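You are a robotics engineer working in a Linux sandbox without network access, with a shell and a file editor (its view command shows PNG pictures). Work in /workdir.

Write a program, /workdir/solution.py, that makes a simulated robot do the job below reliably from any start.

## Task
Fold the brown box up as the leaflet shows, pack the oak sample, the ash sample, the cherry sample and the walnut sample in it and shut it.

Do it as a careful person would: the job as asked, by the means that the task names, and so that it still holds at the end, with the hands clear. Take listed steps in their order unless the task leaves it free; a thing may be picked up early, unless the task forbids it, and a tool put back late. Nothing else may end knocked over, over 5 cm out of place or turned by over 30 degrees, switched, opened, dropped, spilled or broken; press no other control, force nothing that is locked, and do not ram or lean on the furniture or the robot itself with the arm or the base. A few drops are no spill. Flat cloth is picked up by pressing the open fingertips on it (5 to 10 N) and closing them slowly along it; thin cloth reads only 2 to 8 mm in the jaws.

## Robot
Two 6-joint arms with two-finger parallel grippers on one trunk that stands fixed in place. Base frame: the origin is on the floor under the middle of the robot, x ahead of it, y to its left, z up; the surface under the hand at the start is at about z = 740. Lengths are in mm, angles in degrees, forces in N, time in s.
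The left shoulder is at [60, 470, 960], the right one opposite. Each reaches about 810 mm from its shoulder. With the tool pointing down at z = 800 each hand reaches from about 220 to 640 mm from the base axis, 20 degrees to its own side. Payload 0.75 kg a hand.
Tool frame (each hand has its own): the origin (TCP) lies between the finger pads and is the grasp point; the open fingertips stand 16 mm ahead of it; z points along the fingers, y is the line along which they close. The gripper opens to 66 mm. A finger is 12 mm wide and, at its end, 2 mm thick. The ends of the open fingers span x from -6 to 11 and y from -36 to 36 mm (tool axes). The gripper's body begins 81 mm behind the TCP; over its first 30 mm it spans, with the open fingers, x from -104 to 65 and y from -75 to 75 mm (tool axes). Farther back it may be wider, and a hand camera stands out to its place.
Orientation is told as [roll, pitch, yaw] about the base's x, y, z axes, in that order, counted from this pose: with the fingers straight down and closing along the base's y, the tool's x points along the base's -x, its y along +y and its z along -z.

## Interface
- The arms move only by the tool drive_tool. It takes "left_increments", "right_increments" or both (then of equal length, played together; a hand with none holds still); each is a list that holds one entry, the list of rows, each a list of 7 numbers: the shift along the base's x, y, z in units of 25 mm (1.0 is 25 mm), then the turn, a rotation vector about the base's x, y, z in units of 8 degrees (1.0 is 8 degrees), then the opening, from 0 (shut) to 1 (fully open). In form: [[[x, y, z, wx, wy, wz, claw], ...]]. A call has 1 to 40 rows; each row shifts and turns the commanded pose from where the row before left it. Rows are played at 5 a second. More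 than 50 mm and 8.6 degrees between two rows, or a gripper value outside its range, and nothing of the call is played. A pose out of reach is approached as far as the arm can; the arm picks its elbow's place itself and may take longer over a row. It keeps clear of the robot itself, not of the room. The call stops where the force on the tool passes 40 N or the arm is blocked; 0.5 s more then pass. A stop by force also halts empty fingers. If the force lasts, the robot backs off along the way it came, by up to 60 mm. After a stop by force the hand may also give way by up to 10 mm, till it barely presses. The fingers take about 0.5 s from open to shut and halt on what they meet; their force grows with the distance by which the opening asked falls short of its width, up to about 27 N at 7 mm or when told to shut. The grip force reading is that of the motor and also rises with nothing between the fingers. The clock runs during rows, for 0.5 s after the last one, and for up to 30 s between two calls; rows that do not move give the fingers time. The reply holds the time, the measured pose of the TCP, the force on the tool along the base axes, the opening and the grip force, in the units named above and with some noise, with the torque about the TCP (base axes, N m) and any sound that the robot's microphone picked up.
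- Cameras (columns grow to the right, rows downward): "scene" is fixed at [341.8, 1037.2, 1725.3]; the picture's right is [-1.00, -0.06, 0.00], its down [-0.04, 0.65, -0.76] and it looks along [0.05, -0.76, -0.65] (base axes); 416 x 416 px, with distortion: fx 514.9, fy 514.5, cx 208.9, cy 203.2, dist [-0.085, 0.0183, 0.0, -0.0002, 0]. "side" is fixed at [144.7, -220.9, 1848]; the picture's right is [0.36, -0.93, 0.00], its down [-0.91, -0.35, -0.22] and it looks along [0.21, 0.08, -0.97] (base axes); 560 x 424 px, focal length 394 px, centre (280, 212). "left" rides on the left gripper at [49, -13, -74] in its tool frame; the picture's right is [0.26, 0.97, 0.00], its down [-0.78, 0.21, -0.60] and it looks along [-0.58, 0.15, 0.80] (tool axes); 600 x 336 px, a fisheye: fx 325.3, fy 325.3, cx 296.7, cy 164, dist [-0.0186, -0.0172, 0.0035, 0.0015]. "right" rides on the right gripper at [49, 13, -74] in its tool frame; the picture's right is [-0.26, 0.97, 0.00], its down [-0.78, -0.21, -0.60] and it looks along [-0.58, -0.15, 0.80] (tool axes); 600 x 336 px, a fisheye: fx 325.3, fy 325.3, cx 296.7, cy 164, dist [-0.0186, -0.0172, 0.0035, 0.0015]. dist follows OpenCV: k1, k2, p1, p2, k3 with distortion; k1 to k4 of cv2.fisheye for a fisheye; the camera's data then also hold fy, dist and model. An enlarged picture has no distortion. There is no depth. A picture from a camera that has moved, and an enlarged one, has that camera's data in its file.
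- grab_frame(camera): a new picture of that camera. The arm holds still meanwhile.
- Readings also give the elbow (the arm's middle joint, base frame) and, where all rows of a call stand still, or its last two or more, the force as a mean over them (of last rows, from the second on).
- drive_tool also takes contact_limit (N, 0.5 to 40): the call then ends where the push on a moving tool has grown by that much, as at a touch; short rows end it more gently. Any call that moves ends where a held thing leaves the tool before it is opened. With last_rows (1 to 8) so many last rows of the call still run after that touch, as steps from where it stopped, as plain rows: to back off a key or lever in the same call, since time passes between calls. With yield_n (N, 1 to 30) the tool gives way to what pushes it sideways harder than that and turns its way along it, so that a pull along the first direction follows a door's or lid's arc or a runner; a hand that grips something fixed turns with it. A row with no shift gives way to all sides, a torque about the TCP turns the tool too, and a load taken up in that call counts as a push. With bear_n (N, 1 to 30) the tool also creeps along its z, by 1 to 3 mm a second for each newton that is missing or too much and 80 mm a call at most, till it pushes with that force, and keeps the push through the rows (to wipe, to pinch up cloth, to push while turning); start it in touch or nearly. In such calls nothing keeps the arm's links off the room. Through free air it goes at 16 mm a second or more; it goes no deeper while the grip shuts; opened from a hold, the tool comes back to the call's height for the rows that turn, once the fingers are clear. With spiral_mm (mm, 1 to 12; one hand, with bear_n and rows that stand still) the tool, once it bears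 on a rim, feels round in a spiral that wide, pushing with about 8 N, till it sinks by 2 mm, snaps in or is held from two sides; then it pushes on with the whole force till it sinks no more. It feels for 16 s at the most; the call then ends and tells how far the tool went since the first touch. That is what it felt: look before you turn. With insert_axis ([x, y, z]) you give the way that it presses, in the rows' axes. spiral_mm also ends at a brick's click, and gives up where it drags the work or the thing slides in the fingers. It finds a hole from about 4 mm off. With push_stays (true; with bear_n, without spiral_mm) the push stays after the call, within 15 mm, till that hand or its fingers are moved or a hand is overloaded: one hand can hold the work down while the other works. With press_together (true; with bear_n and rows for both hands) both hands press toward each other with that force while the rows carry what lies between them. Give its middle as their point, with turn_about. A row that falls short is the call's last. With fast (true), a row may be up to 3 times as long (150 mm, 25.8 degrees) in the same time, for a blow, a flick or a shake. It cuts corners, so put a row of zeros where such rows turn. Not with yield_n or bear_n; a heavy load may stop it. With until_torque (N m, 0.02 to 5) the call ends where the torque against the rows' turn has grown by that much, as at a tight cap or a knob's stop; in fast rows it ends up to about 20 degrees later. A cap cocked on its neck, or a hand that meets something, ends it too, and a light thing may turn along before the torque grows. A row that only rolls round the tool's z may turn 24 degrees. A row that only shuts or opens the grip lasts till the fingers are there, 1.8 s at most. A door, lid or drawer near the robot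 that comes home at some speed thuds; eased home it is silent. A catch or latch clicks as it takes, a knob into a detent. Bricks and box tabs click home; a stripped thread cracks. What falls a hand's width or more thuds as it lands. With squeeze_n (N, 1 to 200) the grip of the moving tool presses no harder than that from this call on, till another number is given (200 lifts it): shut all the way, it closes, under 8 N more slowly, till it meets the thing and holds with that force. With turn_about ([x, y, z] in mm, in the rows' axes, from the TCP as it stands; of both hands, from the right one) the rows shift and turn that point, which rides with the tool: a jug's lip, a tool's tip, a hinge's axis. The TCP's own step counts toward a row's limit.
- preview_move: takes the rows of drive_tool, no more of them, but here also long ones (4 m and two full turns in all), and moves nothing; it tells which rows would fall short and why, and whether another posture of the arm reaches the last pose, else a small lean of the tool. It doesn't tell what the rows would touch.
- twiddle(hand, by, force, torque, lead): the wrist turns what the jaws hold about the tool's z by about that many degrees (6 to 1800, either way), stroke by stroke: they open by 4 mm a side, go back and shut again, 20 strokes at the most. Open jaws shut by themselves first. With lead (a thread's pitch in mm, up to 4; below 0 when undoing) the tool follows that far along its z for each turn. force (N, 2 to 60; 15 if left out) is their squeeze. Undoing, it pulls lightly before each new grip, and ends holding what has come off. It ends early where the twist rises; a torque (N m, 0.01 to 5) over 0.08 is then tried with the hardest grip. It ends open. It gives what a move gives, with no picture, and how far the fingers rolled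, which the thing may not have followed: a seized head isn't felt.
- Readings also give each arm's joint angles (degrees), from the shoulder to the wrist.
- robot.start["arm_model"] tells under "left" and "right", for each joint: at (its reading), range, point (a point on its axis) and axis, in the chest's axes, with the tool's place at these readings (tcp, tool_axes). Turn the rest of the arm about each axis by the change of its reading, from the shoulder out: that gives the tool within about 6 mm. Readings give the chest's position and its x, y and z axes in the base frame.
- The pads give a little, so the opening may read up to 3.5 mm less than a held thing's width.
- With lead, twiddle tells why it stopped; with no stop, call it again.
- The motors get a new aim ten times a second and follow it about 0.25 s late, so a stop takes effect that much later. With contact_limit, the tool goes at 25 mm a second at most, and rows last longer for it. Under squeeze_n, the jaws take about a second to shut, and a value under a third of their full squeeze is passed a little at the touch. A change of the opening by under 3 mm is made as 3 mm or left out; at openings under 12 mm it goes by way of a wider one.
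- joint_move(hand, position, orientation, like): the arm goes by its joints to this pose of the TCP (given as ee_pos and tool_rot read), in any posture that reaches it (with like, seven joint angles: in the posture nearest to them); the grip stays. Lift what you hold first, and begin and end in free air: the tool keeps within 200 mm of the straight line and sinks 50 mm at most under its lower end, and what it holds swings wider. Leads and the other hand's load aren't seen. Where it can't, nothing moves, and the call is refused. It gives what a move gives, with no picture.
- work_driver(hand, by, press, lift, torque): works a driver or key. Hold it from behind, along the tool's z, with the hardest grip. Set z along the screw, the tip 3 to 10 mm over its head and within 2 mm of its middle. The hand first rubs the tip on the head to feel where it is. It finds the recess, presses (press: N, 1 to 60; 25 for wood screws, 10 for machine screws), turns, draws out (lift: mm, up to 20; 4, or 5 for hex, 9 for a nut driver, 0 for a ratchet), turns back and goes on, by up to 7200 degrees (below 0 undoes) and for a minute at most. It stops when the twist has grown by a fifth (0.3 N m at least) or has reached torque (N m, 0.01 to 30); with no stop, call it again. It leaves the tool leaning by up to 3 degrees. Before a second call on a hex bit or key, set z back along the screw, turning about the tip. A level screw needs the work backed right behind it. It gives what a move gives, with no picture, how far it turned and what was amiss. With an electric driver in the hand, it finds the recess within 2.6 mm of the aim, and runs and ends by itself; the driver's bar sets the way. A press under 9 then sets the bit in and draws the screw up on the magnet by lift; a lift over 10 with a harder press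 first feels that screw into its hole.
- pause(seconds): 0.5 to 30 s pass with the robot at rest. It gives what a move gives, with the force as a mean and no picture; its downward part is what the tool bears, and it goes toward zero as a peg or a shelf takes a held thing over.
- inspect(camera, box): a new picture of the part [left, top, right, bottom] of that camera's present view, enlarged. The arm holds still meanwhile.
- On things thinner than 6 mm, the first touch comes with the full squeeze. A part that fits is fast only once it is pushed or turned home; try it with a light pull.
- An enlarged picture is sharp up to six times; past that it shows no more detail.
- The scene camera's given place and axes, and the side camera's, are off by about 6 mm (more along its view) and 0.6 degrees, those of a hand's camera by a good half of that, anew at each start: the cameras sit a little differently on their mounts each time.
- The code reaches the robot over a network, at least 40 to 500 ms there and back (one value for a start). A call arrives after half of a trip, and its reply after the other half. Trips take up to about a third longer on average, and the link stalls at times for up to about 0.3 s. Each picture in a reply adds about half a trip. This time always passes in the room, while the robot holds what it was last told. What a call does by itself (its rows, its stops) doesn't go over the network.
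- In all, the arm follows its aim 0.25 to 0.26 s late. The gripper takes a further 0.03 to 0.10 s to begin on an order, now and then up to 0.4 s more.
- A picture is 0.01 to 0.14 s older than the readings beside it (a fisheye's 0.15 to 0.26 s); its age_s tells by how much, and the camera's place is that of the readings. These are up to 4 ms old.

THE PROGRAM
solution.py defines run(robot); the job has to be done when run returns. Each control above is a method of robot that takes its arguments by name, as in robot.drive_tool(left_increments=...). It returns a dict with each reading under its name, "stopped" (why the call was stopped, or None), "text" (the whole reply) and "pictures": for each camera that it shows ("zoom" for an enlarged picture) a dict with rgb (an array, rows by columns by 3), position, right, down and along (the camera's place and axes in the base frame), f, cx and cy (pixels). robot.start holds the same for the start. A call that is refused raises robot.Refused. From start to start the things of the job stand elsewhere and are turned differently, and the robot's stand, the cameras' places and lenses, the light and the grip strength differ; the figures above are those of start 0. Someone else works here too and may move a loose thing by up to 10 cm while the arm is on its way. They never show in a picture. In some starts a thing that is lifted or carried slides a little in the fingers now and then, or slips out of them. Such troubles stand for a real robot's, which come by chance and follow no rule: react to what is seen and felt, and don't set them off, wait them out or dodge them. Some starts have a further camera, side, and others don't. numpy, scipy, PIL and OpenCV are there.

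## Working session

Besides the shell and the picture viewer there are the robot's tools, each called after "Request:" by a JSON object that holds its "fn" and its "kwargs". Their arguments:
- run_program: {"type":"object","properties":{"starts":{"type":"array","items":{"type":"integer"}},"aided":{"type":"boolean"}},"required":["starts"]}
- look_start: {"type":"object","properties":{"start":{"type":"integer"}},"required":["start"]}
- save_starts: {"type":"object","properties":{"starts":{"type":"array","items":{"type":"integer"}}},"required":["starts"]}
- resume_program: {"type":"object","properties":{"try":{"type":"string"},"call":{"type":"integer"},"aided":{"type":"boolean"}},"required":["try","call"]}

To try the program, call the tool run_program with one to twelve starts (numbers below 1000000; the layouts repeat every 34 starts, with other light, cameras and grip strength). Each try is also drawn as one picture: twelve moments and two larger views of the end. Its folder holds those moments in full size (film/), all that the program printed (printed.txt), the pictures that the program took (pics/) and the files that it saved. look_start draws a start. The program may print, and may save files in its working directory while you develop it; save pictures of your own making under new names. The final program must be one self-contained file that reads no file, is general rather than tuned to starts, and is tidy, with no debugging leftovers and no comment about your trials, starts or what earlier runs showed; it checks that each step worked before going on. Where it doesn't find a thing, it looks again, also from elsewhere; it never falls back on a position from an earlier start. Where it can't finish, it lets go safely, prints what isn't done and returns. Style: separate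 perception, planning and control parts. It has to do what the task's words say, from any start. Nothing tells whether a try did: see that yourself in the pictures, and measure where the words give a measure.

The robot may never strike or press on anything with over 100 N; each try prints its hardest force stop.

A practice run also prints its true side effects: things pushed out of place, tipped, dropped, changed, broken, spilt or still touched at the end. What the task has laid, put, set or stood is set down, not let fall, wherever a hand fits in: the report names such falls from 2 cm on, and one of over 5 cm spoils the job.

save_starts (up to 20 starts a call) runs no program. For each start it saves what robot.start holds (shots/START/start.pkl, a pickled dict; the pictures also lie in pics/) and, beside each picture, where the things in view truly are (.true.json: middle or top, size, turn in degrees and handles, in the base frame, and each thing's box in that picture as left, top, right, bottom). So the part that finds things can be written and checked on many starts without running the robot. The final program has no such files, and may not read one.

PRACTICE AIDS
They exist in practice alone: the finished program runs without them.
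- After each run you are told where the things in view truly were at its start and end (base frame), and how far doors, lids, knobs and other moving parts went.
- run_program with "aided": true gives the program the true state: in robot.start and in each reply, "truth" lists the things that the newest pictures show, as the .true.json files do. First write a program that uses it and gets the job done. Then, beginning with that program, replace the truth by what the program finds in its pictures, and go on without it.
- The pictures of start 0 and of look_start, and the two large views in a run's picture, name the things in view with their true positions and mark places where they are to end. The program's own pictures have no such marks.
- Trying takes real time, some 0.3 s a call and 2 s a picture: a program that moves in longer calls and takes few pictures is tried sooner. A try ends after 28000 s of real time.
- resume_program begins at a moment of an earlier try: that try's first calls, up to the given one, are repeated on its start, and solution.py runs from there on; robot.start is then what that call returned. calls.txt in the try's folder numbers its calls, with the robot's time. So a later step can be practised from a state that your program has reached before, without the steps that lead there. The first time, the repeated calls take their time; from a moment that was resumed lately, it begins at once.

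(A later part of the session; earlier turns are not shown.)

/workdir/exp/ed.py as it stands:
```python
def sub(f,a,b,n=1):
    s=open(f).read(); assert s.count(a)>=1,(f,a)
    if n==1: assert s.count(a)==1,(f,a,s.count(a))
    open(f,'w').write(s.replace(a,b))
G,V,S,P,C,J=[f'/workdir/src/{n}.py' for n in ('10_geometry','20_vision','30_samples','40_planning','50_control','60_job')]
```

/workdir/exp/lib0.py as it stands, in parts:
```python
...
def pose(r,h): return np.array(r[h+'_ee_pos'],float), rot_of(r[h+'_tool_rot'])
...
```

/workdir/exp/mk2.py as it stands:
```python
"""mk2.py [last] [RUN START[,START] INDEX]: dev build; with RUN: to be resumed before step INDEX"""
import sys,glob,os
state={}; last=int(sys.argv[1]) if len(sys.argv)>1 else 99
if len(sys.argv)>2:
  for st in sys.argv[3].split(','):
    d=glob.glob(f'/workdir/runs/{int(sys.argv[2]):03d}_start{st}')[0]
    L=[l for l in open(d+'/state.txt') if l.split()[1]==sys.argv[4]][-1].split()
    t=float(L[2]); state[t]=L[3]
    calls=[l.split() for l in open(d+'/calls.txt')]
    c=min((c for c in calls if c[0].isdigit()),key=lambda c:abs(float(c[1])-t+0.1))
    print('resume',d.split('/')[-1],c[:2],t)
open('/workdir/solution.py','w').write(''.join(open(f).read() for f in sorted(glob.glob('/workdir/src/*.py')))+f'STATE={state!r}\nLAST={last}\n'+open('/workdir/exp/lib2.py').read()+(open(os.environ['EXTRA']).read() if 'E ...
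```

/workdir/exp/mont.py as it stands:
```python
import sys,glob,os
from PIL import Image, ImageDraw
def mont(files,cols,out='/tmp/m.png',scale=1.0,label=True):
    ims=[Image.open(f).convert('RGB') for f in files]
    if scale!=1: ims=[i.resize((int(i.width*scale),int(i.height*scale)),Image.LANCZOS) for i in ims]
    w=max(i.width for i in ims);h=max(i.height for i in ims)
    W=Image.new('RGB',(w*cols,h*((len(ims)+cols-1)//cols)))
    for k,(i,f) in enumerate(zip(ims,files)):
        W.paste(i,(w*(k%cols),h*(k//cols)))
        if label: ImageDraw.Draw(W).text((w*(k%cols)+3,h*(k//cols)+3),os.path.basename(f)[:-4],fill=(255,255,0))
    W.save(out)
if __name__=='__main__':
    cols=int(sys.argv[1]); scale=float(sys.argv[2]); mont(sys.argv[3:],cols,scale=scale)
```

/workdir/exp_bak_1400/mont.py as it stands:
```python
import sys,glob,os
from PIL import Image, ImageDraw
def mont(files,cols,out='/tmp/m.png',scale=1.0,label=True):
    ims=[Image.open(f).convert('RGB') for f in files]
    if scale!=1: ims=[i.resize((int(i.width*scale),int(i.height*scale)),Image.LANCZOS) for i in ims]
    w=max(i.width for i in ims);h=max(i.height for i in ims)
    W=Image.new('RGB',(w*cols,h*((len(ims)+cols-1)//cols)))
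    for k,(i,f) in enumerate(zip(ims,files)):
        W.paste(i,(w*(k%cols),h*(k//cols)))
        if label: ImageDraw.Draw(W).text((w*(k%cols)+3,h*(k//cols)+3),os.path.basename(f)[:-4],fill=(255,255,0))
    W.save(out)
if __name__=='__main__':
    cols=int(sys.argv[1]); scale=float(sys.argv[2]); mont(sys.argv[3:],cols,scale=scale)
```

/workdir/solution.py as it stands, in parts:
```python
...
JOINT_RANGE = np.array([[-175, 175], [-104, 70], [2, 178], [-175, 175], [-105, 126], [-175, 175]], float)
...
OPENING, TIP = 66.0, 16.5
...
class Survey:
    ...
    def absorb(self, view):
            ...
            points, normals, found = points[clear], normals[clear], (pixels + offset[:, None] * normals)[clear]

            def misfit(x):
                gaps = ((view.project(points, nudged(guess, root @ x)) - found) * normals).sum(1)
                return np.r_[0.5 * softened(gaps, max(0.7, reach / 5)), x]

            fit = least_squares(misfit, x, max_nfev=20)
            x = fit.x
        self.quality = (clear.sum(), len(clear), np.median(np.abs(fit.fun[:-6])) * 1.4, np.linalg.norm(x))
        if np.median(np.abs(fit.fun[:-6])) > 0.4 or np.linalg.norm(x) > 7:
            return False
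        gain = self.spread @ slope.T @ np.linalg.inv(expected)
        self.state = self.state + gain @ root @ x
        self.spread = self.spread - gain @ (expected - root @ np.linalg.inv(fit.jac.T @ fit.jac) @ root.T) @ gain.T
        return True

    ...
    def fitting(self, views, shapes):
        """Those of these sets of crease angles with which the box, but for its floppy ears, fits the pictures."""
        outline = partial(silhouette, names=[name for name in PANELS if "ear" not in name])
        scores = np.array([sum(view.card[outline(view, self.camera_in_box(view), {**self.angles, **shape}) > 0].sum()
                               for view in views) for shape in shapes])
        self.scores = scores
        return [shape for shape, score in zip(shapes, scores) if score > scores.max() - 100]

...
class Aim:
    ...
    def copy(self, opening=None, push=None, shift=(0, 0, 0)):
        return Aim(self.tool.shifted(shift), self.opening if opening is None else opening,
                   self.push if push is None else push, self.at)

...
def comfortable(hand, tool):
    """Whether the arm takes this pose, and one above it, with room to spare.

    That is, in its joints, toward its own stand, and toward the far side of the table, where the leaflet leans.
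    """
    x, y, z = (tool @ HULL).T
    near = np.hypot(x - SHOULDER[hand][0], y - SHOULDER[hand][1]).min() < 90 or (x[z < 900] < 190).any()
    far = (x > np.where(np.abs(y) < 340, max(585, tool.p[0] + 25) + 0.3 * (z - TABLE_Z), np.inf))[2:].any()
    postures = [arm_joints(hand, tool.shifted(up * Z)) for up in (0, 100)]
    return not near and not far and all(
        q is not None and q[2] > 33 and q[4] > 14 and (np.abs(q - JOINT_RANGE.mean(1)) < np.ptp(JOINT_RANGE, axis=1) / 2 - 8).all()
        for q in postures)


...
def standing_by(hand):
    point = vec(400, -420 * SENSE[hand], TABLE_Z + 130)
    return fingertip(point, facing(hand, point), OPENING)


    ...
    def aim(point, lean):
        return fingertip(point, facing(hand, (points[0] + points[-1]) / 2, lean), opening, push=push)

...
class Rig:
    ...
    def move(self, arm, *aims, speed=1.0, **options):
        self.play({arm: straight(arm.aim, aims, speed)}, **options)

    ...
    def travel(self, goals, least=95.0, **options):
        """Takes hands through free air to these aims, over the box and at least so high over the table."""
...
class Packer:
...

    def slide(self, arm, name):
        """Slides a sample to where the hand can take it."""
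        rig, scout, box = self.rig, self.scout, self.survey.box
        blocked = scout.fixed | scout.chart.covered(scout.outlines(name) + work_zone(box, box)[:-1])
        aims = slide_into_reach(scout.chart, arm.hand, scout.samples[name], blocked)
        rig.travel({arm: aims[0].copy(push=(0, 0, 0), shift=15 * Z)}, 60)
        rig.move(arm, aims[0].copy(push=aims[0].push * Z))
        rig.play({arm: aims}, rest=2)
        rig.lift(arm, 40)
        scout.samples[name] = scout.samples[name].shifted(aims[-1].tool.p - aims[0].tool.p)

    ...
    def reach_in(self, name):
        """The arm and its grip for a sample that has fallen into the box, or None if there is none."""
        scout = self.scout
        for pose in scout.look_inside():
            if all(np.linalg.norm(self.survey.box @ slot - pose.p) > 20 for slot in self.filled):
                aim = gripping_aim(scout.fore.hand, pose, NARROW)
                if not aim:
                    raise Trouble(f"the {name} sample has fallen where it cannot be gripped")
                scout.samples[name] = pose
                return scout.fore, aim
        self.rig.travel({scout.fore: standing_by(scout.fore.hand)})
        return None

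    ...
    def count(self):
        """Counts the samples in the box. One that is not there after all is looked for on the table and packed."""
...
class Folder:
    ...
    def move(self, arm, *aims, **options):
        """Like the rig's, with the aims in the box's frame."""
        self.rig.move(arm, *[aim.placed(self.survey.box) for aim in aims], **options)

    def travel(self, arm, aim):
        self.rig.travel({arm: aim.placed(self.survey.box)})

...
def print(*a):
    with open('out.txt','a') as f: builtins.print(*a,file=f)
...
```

View /workdir/runs/073_start887228/film.png

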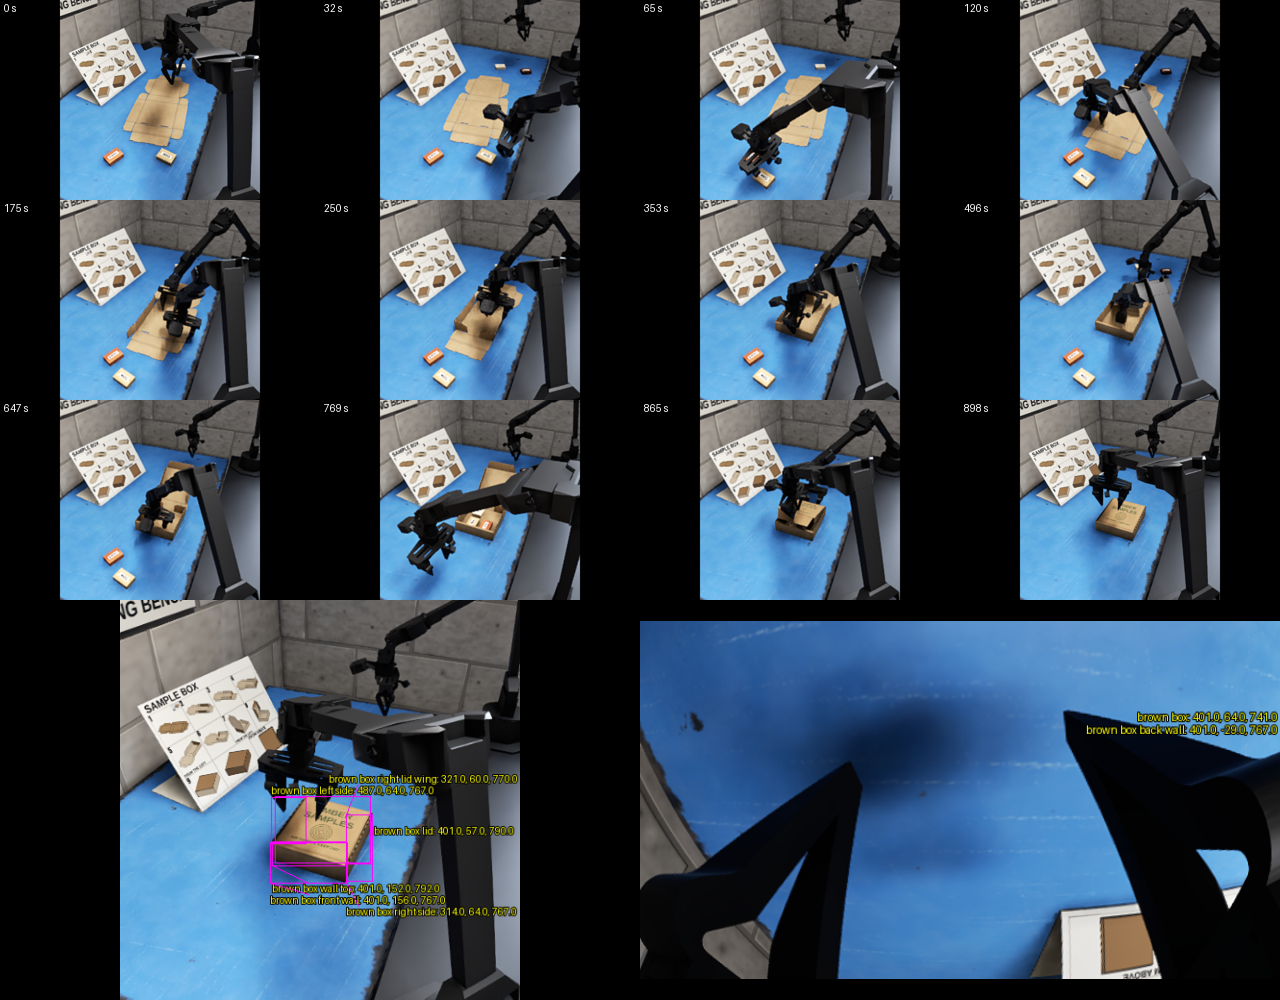

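```bash
cd /workdir; ls *.png exp/*.png 2>/dev/null | head; grep -l . runs/00[1-3]*/pics/*zoom*.png 2>/dev/null | head
```

```text
runs/003_start2/pics/001_zoom.png
runs/003_start2/pics/002_zoom.png
runs/003_start2/pics/003_zoom.png
runs/003_start2/pics/004_zoom.png
runs/003_start2/pics/005_zoom.png
runs/003_start2/pics/008_zoom.png
runs/003_start2/pics/009_zoom.png
runs/003_start2/pics/010_zoom.png
```

```bash
cd /workdir && ls runs/003_start2/pics/ runs/00[124]*/pics | head -60; python3 exp/mont.py 3 0.7 runs/003_start2/pics/00[1-5]_zoom.png runs/003_start2/pics/008_zoom.png
```

```text
runs/003_start2/pics/:
000_left.json
000_left.png
000_right.json
000_right.png
000_scene.json
000_scene.png
000_side.json
000_side.png
001_zoom.json
001_zoom.png
002_zoom.json
002_zoom.png
003_zoom.json
003_zoom.png
004_zoom.json
004_zoom.png
005_zoom.json
005_zoom.png
008_zoom.json
008_zoom.png
009_zoom.json
009_zoom.png
010_zoom.json
010_zoom.png

runs/004_start0/pics:
000_left.json
000_left.png
000_right.json
000_right.png
000_scene.json
000_scene.png
000_side.json
000_side.png
040_side.json
040_side.png
042_zoom.json
042_zoom.png
043_zoom.json
043_zoom.png
045_zoom.json
045_zoom.png
046_zoom.json
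046_zoom.png
049_zoom.json
049_zoom.png
050_left.json
050_left.png
```

View /tmp/m.png

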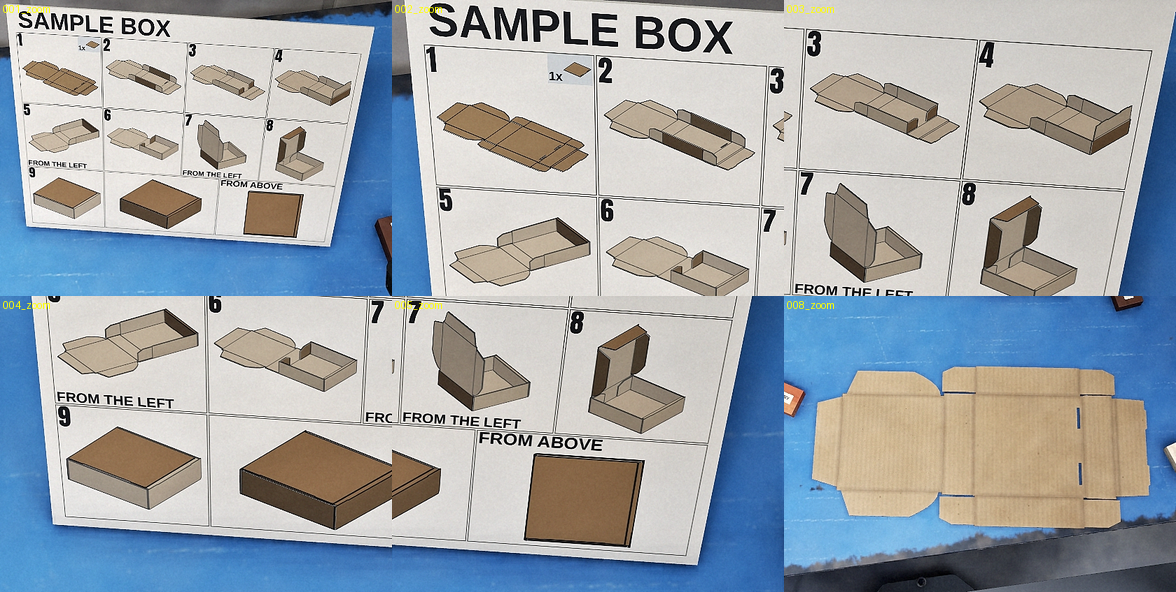

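```bash
cd /workdir && cat src/00_head.py; sed -n 1,39p src/10_geometry.py; sed -n 66,187p src/10_geometry.py; sed -n 246,400p src/40_planning.py
```

```text
"""Fold a roll-end mailer box from its flat blank, pack four wood samples in it and shut it.

Lengths are in mm, angles in degrees. The parts are: geometry, perception, planning, control and the job.
"""
import math
import re
from contextlib import suppress
from functools import partial

import cv2
import numpy as np
from scipy.optimize import least_squares, linear_sum_assignment
from scipy.spatial.transform import Rotation


# ======================================================================================
# Geometry
# ======================================================================================

TABLE_Z = 740.0
X, Y, Z = np.eye(3)


def vec(*values):
    return np.array(values, float)


def unit(v):
    v = np.asarray(v, float)
    return v / np.linalg.norm(v)


def turn(axis, degrees):
    """Rotation matrix about an axis."""
    x, y, z = unit(axis)
    k = np.array([[0, -z, y], [z, 0, -x], [-y, x, 0]])
    a = math.radians(degrees)
    return np.eye(3) + math.sin(a) * k + (1 - math.cos(a)) * k @ k


def turn_by(rotvec):
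    return Rotation.from_rotvec(rotvec, degrees=True).as_matrix()


def turn_between(start, end):
    """Rotation vector that takes one orientation to another."""
    return Rotation.from_matrix(end @ start.T).as_rotvec(degrees=True)


def wrap(degrees):
    return (degrees + 180.0) % 360.0 - 180.0




def on_table(x, y, yaw):
    return Pose((x, y, TABLE_Z), turn(Z, yaw))


def box_frame(x, y, yaw):
    """Under the middle of the box's floor: y toward the lid, z up, x away from the robot.

    With the lid on the right the frame is a mirrored one, so that one plan serves both ways round.
    """
    R = turn(Z, yaw)
    return Pose((x, y, TABLE_Z), R * vec(math.copysign(1, R[0, 0]), 1, 1))


CARD = 3.0
FLOOR_X, FLOOR_Y, WALL, LID = 86.5, 91.6, 50.0, 173.0
TAG = {1: "+", -1: "-"}
SAMPLE, LABEL = vec(66, 46, 20), vec(45, 17)
SAMPLE_CORNERS = SAMPLE * np.array([(x, y, z) for z in (0, 1) for x, y in ((.5, .5), (-.5, .5), (-.5, -.5), (.5, -.5))])


def _whole(half):
    return half + [(-x, y) for x, y in reversed(half)]


def _panels():
    """name: (parent, point on the crease, crease's axis, outline on the flat blank)"""
    panels = {
        "floor": (None, (0, 0), X, _whole([(86.5, -91.6), (86.5, 91.6)])),
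        "front": ("floor", (0, -91.6), -X, _whole([(88.5, -142.0), (88.5, -97.0), (86.5, -91.6)])),
        "top": ("front", (0, -141.6), -X, _whole([(84.3, -148.5), (84.8, -141.6)])),
        "inner": ("top", (0, -148.5), -X, _whole([(29, -196.6), (33, -199.6), (62, -199.6), (66, -196.6),
                                                   (80.5, -196.6), (84.2, -148.5)])),
        "back": ("floor", (0, 91.6), X, _whole([(86.8, 91.6), (86.8, 141.6)])),
        "lid": ("back", (0, 141.6), X, _whole([(83, 141.6), (83, 314.6)])),
        "flap": ("lid", (0, 314.6), X, _whole([(77.5, 314.6), (65.4, 356.2)])),
    }
    for s, tag in TAG.items():
        def flip(points):
            return [(s * x, y) for x, y in points][::s]
        panels["side" + tag] = ("floor", (s * 86.5, 0), -s * Y,
                                flip([(86.5, -88.2), (137, -88.2), (137, 88.2), (86.5, 88.2)]))
        panels["front ear" + tag] = ("side" + tag, (s * 112, -88.2), -X,
                                     flip([(90.3, -148), (124.5, -148), (135.1, -128.5), (135.1, -88.2), (90.3, -88.2)]))
        panels["back ear" + tag] = ("side" + tag, (s * 112, 88.2), X,
                                    flip([(90.2, 88.2), (135, 88.2), (135, 125), (125, 145), (90.2, 145)]))
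        panels["wing" + tag] = ("lid", (s * 82, 228), -s * Y,
                                flip([(82, 147.5), (90.8, 149.7), (97.5, 154), (107.5, 164.5), (116.4, 178),
                                      (124.2, 193.6), (124.2, 291.2), (82, 308.6)]))
    return panels


PANELS = _panels()

# What the front and the lid may look like when they are let go.
FRONT_SHAPES = [dict(front=89.5, top=89.5, inner=89.5)] + [dict(front=angle, top=60, inner=50) for angle in range(15, 80, 5)]
LID_SHAPES = [dict(back=back, lid=gape - back, flap=np.interp(gape, (155, 165), (56, 88)))
              for gape in range(0, 181, 4) for back in [np.interp(gape, (0, 52, 106, 150), (0, 52, 52, 88))]]


def panel_poses(angles):
    """For each panel, the pose that takes its place on the flat blank to its place at these crease angles."""
    poses = {}
    for name, (parent, point, axis, _) in PANELS.items():
        if parent is None:
            poses[name] = Pose()
            continue
        R = turn(axis, angles.get(name, 0.0))
        crease = vec(*point, CARD / 2)
        poses[name] = poses[parent] @ Pose(crease - R @ crease, R)
    return poses


# The arms: waist, shoulder, elbow, forearm roll, wrist pitch, wrist roll.
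SHOULDER = {"left": vec(60, 470, 960), "right": vec(60, -470, 960)}
SENSE = {"left": -1.0, "right": 1.0}
UPPER_ARM, FOREARM, HAND = vec(60, 0, 300), 300.0, 200.0
JOINT_RANGE = np.array([[-175, 175], [-104, 70], [2, 178], [-175, 175], [-105, 126], [-175, 175]], float)
WRIST_TO_TOOL = np.array([[0, 0, 1], [0, 1, 0], [-1, 0, 0.0]])
TOOL_DOWN = np.diag([-1.0, 1.0, -1.0])
OPENING, TIP = 66.0, 16.5


def arm_chain(hand, q):
    """Tool pose, joint axes and points on them at joint angles q."""
    s = SENSE[hand]
    waist = turn(Z, s * q[0])
    elbow = SHOULDER[hand] + waist @ turn(Y, q[1]) @ UPPER_ARM
    forearm = waist @ turn(Y, q[1] + q[2] - 90)
    wrist = elbow + forearm[:, 0] * FOREARM
    rolled = forearm @ turn(X, s * q[3])
    R = rolled @ turn(Y, q[4]) @ turn(X, s * q[5]) @ WRIST_TO_TOOL
    axes = np.array([s * Z, waist[:, 1], waist[:, 1], s * forearm[:, 0], rolled[:, 1], s * R[:, 2]])
    points = np.array([SHOULDER[hand], SHOULDER[hand], elbow, wrist, wrist, wrist])
    return Pose(wrist + R[:, 2] * HAND, R), axes, points


def arm_joints(hand, tool):
    """Joint angles (elbow up, wrist bent down) for a tool pose, or None if it is out of reach."""
    s = SENSE[hand]
    w = tool.p - HAND * tool.R[:, 2] - SHOULDER[hand]
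    upper, d = np.linalg.norm(UPPER_ARM), np.linalg.norm(w)
    if not 60 < d < upper + FOREARM - 0.5:
        return None
    azimuth, rise = math.degrees(math.atan2(w[1], w[0])), math.asin(w[2] / d)
    a = math.acos((upper ** 2 + d * d - FOREARM ** 2) / (2 * upper * d))
    b = math.acos((FOREARM ** 2 + d * d - upper ** 2) / (2 * FOREARM * d))
    shoulder = 90 - math.degrees(rise + a + math.atan2(UPPER_ARM[0], UPPER_ARM[2]))
    pitch = math.degrees(b - rise)
    m = (turn(Z, azimuth) @ turn(Y, pitch)).T @ tool.R @ WRIST_TO_TOOL.T
    bend = math.degrees(math.acos(min(1.0, max(-1.0, m[0, 0]))))
    roll, spin = math.degrees(math.atan2(m[1, 0], -m[2, 0])), math.degrees(math.atan2(m[0, 1], m[0, 2]))
    return vec(s * azimuth, shoulder, pitch + 90 - shoulder, s * roll, bend, s * spin)


def tool_axes(along, closing):
    """Tool orientation with the fingers along one direction, closing as nearly as can be along another."""
    z = unit(along)
    y = unit(closing - z * np.dot(closing, z))
    return np.column_stack([np.cross(y, z), y, z])


    def nip(self, roll, opening, lift=0.0, out=0.0, press=0.0, inward=0.0):
        """One finger presses inside the crease; the other takes the free edge and rises as the hand rolls."""
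        R = leaning(self.R, -self.outward, roll)
        return fingertip(self.crease + (out - self.inset) * self.outward + (CARD + lift) * Z, R, opening,
                         -self.outward, -press * Z - inward * self.outward)

    def direction(self, angle):
        return self.outward * math.cos(math.radians(angle)) + Z * math.sin(math.radians(angle))

    def foot(self, out, press=0.0, inward=0.0):
        """The outer fingertip on the table, so far beyond the free edge."""
        return fingertip(self.crease + (self.width + out) * self.outward + (press == 0) * 4 * Z, self.R, OPENING,
                         self.outward, -press * Z - inward * self.outward)

    def behind(self, angle, depth=10.0, gap=0.0, effort=1.0):
        """The outer finger lies behind the panel at this angle, its tip so deep below the free edge."""
        normal = self.direction(angle + 90)
        edge = self.crease + CARD / 2 * (Z - normal) + (self.width - 1.5 + gap) * self.direction(angle)
        moment = crease_moment(angle, self.length) * (1 + max(0.0, angle - self.stiff_from) / 4)
        push = effort * (normal * moment / (self.width - depth) - self.direction(angle) * np.interp(angle, (55, 85), (4, 0)))
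        return fingertip(edge - depth * self.direction(max(angle, 83.5)), self.R, OPENING, self.outward, push)


def side_fold(side, y):
    """Far over, a side gets stiff, as its ears come to bear on the flat walls."""
    return Fold("side" + TAG[side], vec(side * FLOOR_X, y, 0), side * X, 50.5, 176, upright(Y), 13, stiff_from=134)


def wing_fold(side):
    return Fold("wing" + TAG[side], vec(side * 82, 245, 0), side * X, 42.2, 161, upright(-Y), 15)


def flap_fold():
    return Fold("flap", vec(0, 314.6, 0), Y, 41.6, 155, upright(-X))


def ear_aim(side, end, angle, effort=1.0):
    """A fingertip low down behind the ear of this side (-1, 1) and end of the box, with the ear at this angle."""
    along, ahead = (turn(Z, side * end * a) @ (end * Y) for a in (angle, angle + 90))
    point = vec(side * 90, end * 88.2, 12 + 13 * max(0.0, -side * along[0])) + 47 * along - CARD / 2 * ahead
    lean = (22 if side > 0 else np.interp(angle, (0, 90), (0, 16))) * end * Y + 12 * side * X * (end * along[1])
    R = leaning(turn(Z, side * end * max(angle, 0) / 2) @ upright(end * Y), lean, np.linalg.norm(lean))
    return fingertip(point, R, 45.0, -ahead, effort * ahead * crease_moment(max(angle, 0), 70) / 47)


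def rising(angle):
    """The direction of a panel in front of the box that has been raised to this angle."""
    return vec(0, -math.cos(math.radians(angle)), math.sin(math.radians(angle)))


def on_roll(raised, top, inner, place):
    """A point on the outside of the inner wall, so far from its crease, with the three front creases at these angles."""
    return (vec(0, -FLOOR_Y, CARD / 2) + WALL * rising(raised) + 6.9 * rising(raised + top)
            + place * rising(raised + top + inner) - CARD / 2 * rising(raised + top + inner + 90))


def on_wall(raised, height):
    """A point on the outside of the front wall."""
    return vec(0, -FLOOR_Y, CARD / 2) + height * rising(raised) - CARD / 2 * rising(raised + 90)


def at_front(lean):
    """The jaws closing along the box, the hand leaning away from its front."""
    return leaning(upright(-X), -Y, lean)


def scooping_aim(raised, top, inner, push=0.0, gap=0.0):
    """The outer finger under the inner wall's edge."""
    direction = raised + top + inner
    tip = on_roll(raised, top, inner, 48 + gap) - 9 * rising(max(direction, 48.5))
    return fingertip(tip, at_front(35), OPENING, -Y, push * rising(direction + 90))


def leading_aim(raised, top, inner, opening, push=(0, 0), gap=0.0):
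    """The back of the finger on the box's side leads the inner wall's edge up and over."""
    direction = raised + top + inner
    tip = on_roll(raised, top, inner, 48 + gap) - 16 * rising(max(direction, np.interp(direction, (50, 100), (104, 116))))
    return fingertip(tip - 2 * Y, at_front(np.interp(direction, (50, 100), (12, 0))), opening, Y, (0, *push))


def curling_aim(raised, top, inner, force, gap=0.0):
    """That finger's tip pushes the inner wall toward the front wall's foot, so that the top's outer crease gives."""
    tip = on_roll(raised, top, inner, 33) - gap * rising(raised + top + inner + 90)
    return fingertip(tip, at_front(0), 50, Y, force * unit(on_wall(raised, 0) - tip))


def raising_aim(raised, push=2.5, gap=0.0):
    """The outer finger under the front wall, the other beyond the inner wall."""
    tip = on_wall(raised, WALL + 1) - 10 * rising(max(raised, 54.5)) - gap * Y
    return fingertip(tip, at_front(42), OPENING, -Y, push * rising(raised + 90))


def folding_aim(top, inner, press, gap=0.0, place=39.0):
    """One fingertip on the upright front wall, the other on the inner wall, so far from its crease."""
    tip = on_roll(90, top, inner, place) - gap * rising(180 + top + inner)
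    other = on_wall(90, min(38.0, tip[2] - 3.5))
    span = tip - other
    return fingertip(other, at_front(math.degrees(math.atan2(span[2], span[1]))), np.linalg.norm(span), -Y, -press * Z)


def pinching_aim(height, opening, lean, press=0.0):
    """The jaws on the foot of the front wall and of the inner wall."""
    return fingertip(vec(0, max(opening, 10) / 2 - 93.1, height), at_front(lean), opening, push=-press * Z)


def opening_out(angle):
    """The direction of a panel behind the box that has been raised to this angle."""
    return vec(0, math.cos(math.radians(angle)), math.sin(math.radians(angle)))


def on_lid(back, lid, place, flap=0.0, down=0.0):
    """A point in the lid so far from its hinge, or from there down the flap, with the creases at these angles."""
    return (vec(0, FLOOR_Y, CARD / 2) + WALL * opening_out(back) + place * opening_out(back + lid)
            + down * opening_out(back + lid + flap))


def lifting_aim(back, opening, gap=0.0):
    """The jaws on the folded flap, with the back wall at this angle."""
    lid = min(back / 2, 9.0)
    along = 64 + 0.6 * (back + lid)
    tip = on_lid(back, lid, LID, along - back - lid, 17 + gap)
    return fingertip(tip, leaning(upright(-X), Y, 90 - along), opening, push=min(back / 10, 1.5) * opening_out(back + lid))


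def swinging_aim(angle, flip=1, bent=0.0):
    """Both fingertips behind the lid, with the back wall's and the lid's creases together at this angle.

    A lid whose crease is bent already gets pushed at its hinge until the back wall stands, lest its wings hit the ears.
    """
    back = min(angle - max(min(0.1 * angle, 10), bent), 90)
    place, push = np.interp(angle, (62, 95, 150), (150, 105, 70)), np.interp(angle, (10, 30, 95, 150), (0, 0.8, 1.2, 1.7))
    if bent > 15:
        place, push = np.interp(angle, (min(90 + bent, 148), 155), (4, 55)), np.interp(back, (45, 90), (0, 2.5))
    behind = opening_out(angle - 90)
    tip = on_lid(back, angle - back, place) + CARD / 2 * behind
    R, at = leaning(upright(flip * Y), Y, np.interp(angle, (100, 150), (45, 51))), vec(-5.5 * flip, 0, TIP)
    return Aim(Pose(tip - R @ at, R), OPENING, -behind * push, at)


def tucking_aim(ajar, flap, down=28.0, gap=0.0):
    """One fingertip on the lid, which is ajar by this angle, the other so far down the flap, folded to its angle."""
    opening, lid = 52.0, 90 - ajar
    outside = opening_out(lid + flap)
    tip = on_lid(90, lid, LID, flap, down) + CARD / 2 * outside
    drop = (on_lid(90, lid, LID) - tip) @ opening_out(lid) + CARD / 2
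    R = leaning(upright(-X), -Y, math.degrees(math.asin(drop / opening)) - ajar)
    push = -opening_out(lid) - outside * np.interp(flap, (55, 92), (0, 125)) / max(down, 24)
    return fingertip(tip + gap * Z, R, opening, -Y, push * (gap == 0))


def backstop_aim(y, height, press=0.0):
    """Both fingertips behind the back wall."""
    R, at = leaning(upright(-Y), Y, 15), vec(5.5, 0, TIP)
    return Aim(Pose(vec(0, y, height) - R @ at, R), OPENING, -press * Z, at)
```

```bash
cd /workdir && cat > /tmp/e.py <<'E'
exec(open('exp/ed.py').read())
sub(V,"        self.quality = (clear.sum(), len(clear), np.median(np.abs(fit.fun[:-6])) * 1.4, np.linalg.norm(x))\n","")
sub(V,"        self.scores = scores\n","")
sub('exp/mk2.py',"''.join(open(f).read() for f in sorted(glob.glob('/workdir/src/*.py')))+f'STATE","SRC+f'STATE")
sub('exp/mk2.py',"open('/workdir/solution.py','w')","""SRC=''.join(open(f).read() for f in sorted(glob.glob('/workdir/src/*.py')))
for a,b in (("        if np.median(np.abs(fit.fun[:-6])) > 0.4","        self.quality = (clear.sum(), len(clear), np.median(np.abs(fit.fun[:-6])) * 1.4, np.linalg.norm(x))\\n"),("        return [shape for shape, score in zip","        self.scores = scores\\n")):
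    assert SRC.count(a)==1; SRC=SRC.replace(a,b+a)
open('/workdir/solution.py','w')""")
E
python3 /tmp/e.py; python3 exp/mk2.py && python3 -c "import ast;ast.parse(open('solution.py').read())"; cat src/*.py > solution.py
cat > exp/unused.py <<'E'
import ast,re,collections
s=open('/workdir/solution.py').read(); t=ast.parse(s)
names=collections.Counter(n.id for n in ast.walk(t) if isinstance(n,ast.Name) and isinstance(n.ctx,ast.Load))+collections.Counter(n.attr for n in ast.walk(t) if isinstance(n,ast.Attribute) and isinstance(n.ctx,ast.Load))
for n in ast.walk(t):
    if isinstance(n,(ast.FunctionDef,ast.ClassDef)) and not names[n.name] and not n.name.startswith('__'): print('unused',n.name)
    if isinstance(n,ast.Name) and isinstance(n.ctx,ast.Store) and not names[n.id] and n.id!='_': print('unused var',n.id,n.lineno)
    if isinstance(n,ast.Attribute) and isinstance(n.ctx,ast.Store) and not names[n.attr]: print('unused attr',n.attr,n.lineno)
    if isinstance(n,ast.alias) and not names[n.asname or n.name]: print('unused import',n.name)
    if isinstance(n,ast.FunctionDef):
        used={m.id for m in ast.walk(n) if isinstance(m,ast.Name) and isinstance(m.ctx,ast.Load)}
        for a in n.args.args:
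            if a.arg not in used and a.arg!='self': print('unused arg',n.name,a.arg)
        for m in ast.walk(n):
            if isinstance(m,ast.Name) and isinstance(m.ctx,ast.Store) and m.id not in used and m.id!='_': print('unused local',n.name,m.id)
import builtins
defined={n.id for n in ast.walk(t) if isinstance(n,ast.Name) and isinstance(n.ctx,ast.Store)}|{n.name for n in ast.walk(t) if isinstance(n,(ast.FunctionDef,ast.ClassDef))}|{a.arg for n in ast.walk(t) if isinstance(n,ast.arguments) for a in n.args+n.kwonlyargs+[x for x in (n.vararg,n.kwarg) if x]}|{(n.asname or n.name) for n in ast.walk(t) if isinstance(n,ast.alias)}|{n.name for n in ast.walk(t) if isinstance(n,ast.ExceptHandler)}|set(dir(builtins))
print('undefined',{n.id for n in ast.walk(t) if isinstance(n,ast.Name)}-defined)
L=s.split('\n'); print(len(L),'lines; over 130:',[i+1 for i,l in enumerate(L) if len(l)>130])
E
python3 exp/unused.py; python3 -c "
import random
print([34*random.randrange(300,29000)+l for l in (9,10,12,13,14,15,16,19,21,22,23,24)])"
```

```text
unused tool_axes
unused run
undefined set()
1913 lines; over 130: [722, 1192, 1482, 1522, 1723]
[540643, 319372, 832026, 558803, 91168, 291565, 557616, 336007, 672269, 652754, 380653, 790252]
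```

```bash
cd /workdir && cat > /tmp/e.py <<'E'
exec(open('exp/ed.py').read())
s=open(G).read(); i=s.index('\n\ndef tool_axes'); open(G,'w').write(s[:i].rstrip('\n')+'\n')
E
python3 /tmp/e.py; cat src/*.py > solution.py; python3 exp/unused.py; for n in 715 1185 1475 1515 1716; do sed -n "$((n-2)),$((n+1))p" solution.py | awk 'length>130'; done; grep -n -B4 "^# ====" solution.py | grep -c .; grep -n -B3 "^class View\|^class Chart" solution.py | head -20
```

```text
unused run
undefined set()
1905 lines; over 130: [714, 1184, 1474, 1514, 1715]
        q is not None and q[2] > 33 and q[4] > 14 and (np.abs(q - JOINT_RANGE.mean(1)) < np.ptp(JOINT_RANGE, axis=1) / 2 - 8).all()
                self.move(arm, arm.aim.copy(opening=max(arm.opening, min(arm.width + 14, OPENING)), push=(0, 0, 0)), squeeze_n=200)
            self.filled = [slot for slot in self.SLOTS if any(np.linalg.norm(self.survey.box @ slot - pose.p) < 30 for pose in inside)]
        self.rig.travel({other: standing_by(other.hand) for other in self.rig.arms.values() if other.pushing and other is not arm})
        for way in ((56, 14, 0, 9, 43), (60, 15, 1), (75, 20, 5), (72, 36, 7), (70, 50, 7), (70, 65, 6), (72, 80, 4), (74, 95, 3)):
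39
196-# Perception
197-# ======================================================================================
198-
199:class View:
--
485-        return max(range(-45, 124, 3), key=strength)
486-
487-
488:class Chart:
```

```bash
cd /workdir && cat > /tmp/e.py <<'E'
exec(open('exp/ed.py').read())
sub(P,'''    return not near and not far and all(
        q is not None and q[2] > 33 and q[4] > 14 and (np.abs(q - JOINT_RANGE.mean(1)) < np.ptp(JOINT_RANGE, axis=1) / 2 - 8).all()
        for q in postures)
''','''    low, high = (JOINT_RANGE + (8, -8)).T
    return not near and not far and all(q is not None and q[2] > 33 and q[4] > 14 and ((low < q) & (q < high)).all()
                                        for q in postures)
''')
sub(C,'''                self.move(arm, arm.aim.copy(opening=max(arm.opening, min(arm.width + 14, OPENING)), push=(0, 0, 0)), squeeze_n=200)
''','''                opening = max(arm.opening, min(arm.width + 14, OPENING))
                self.move(arm, arm.aim.copy(opening=opening, push=(0, 0, 0)), squeeze_n=200)
''')
sub(J,'''            self.filled = [slot for slot in self.SLOTS if any(np.linalg.norm(self.survey.box @ slot - pose.p) < 30 for pose in inside)]
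''','''            self.filled = [slot for slot in self.SLOTS if any(self.is_on(pose, slot, 30) for pose in inside)]
''')
sub(J,'''            if all(np.linalg.norm(self.survey.box @ slot - pose.p) > 20 for slot in self.filled):
''','''            if not any(self.is_on(pose, slot, 20) for slot in self.filled):
''')
sub(J,'''    def slide(self, arm, name):
''','''    def is_on(self, pose, slot, within):
        return np.linalg.norm(self.survey.box @ slot - pose.p) < within

    def slide(self, arm, name):
''')
sub(J,'''        self.rig.travel({other: standing_by(other.hand) for other in self.rig.arms.values() if other.pushing and other is not arm})
''','''        other = self.fore if arm is self.aft else self.aft
        if other.pushing:
            self.rig.travel({other: standing_by(other.hand)})
''')
sub(J,'''        for way in ((56, 14, 0, 9, 43), (60, 15, 1), (75, 20, 5), (72, 36, 7), (70, 50, 7), (70, 65, 6), (72, 80, 4), (74, 95, 3)):
''','''        for way in ((56, 14, 0, 9, 43), (60, 15, 1), (75, 20, 5), (72, 36, 7),
                    (70, 50, 7), (70, 65, 6), (72, 80, 4), (74, 95, 3)):
''')
s=open(V).read()
if not s.startswith('\n\n'): open(V,'w').write('\n'+s)
E
python3 /tmp/e.py; cat src/*.py > solution.py; python3 exp/unused.py; python3 - <<'E'
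import re
s=open('/workdir/solution.py').read()
print([(s[:m.start()].count('\n'),len(m.group())) for m in re.finditer(r'\n{4,}',s)], [(s[:m.start()].count('\n')) for m in re.finditer(r'[^\n=]\n\n(?=def |class |# ===)',s)])
E
timeout 300 python3 exp/dry2.py 0 0-22 | tail -4
```

```text
unused run
undefined set()
1913 lines; over 130: []
[] []
   moved [('oak', array([440., 340.]), array([456., 372.])), ('ash', array([ 272., -340.]), array([ 273., -390.]))]
    right_sides {'gap': 21}
    hold<hold_roll {'gap': 30}
   time 844
```

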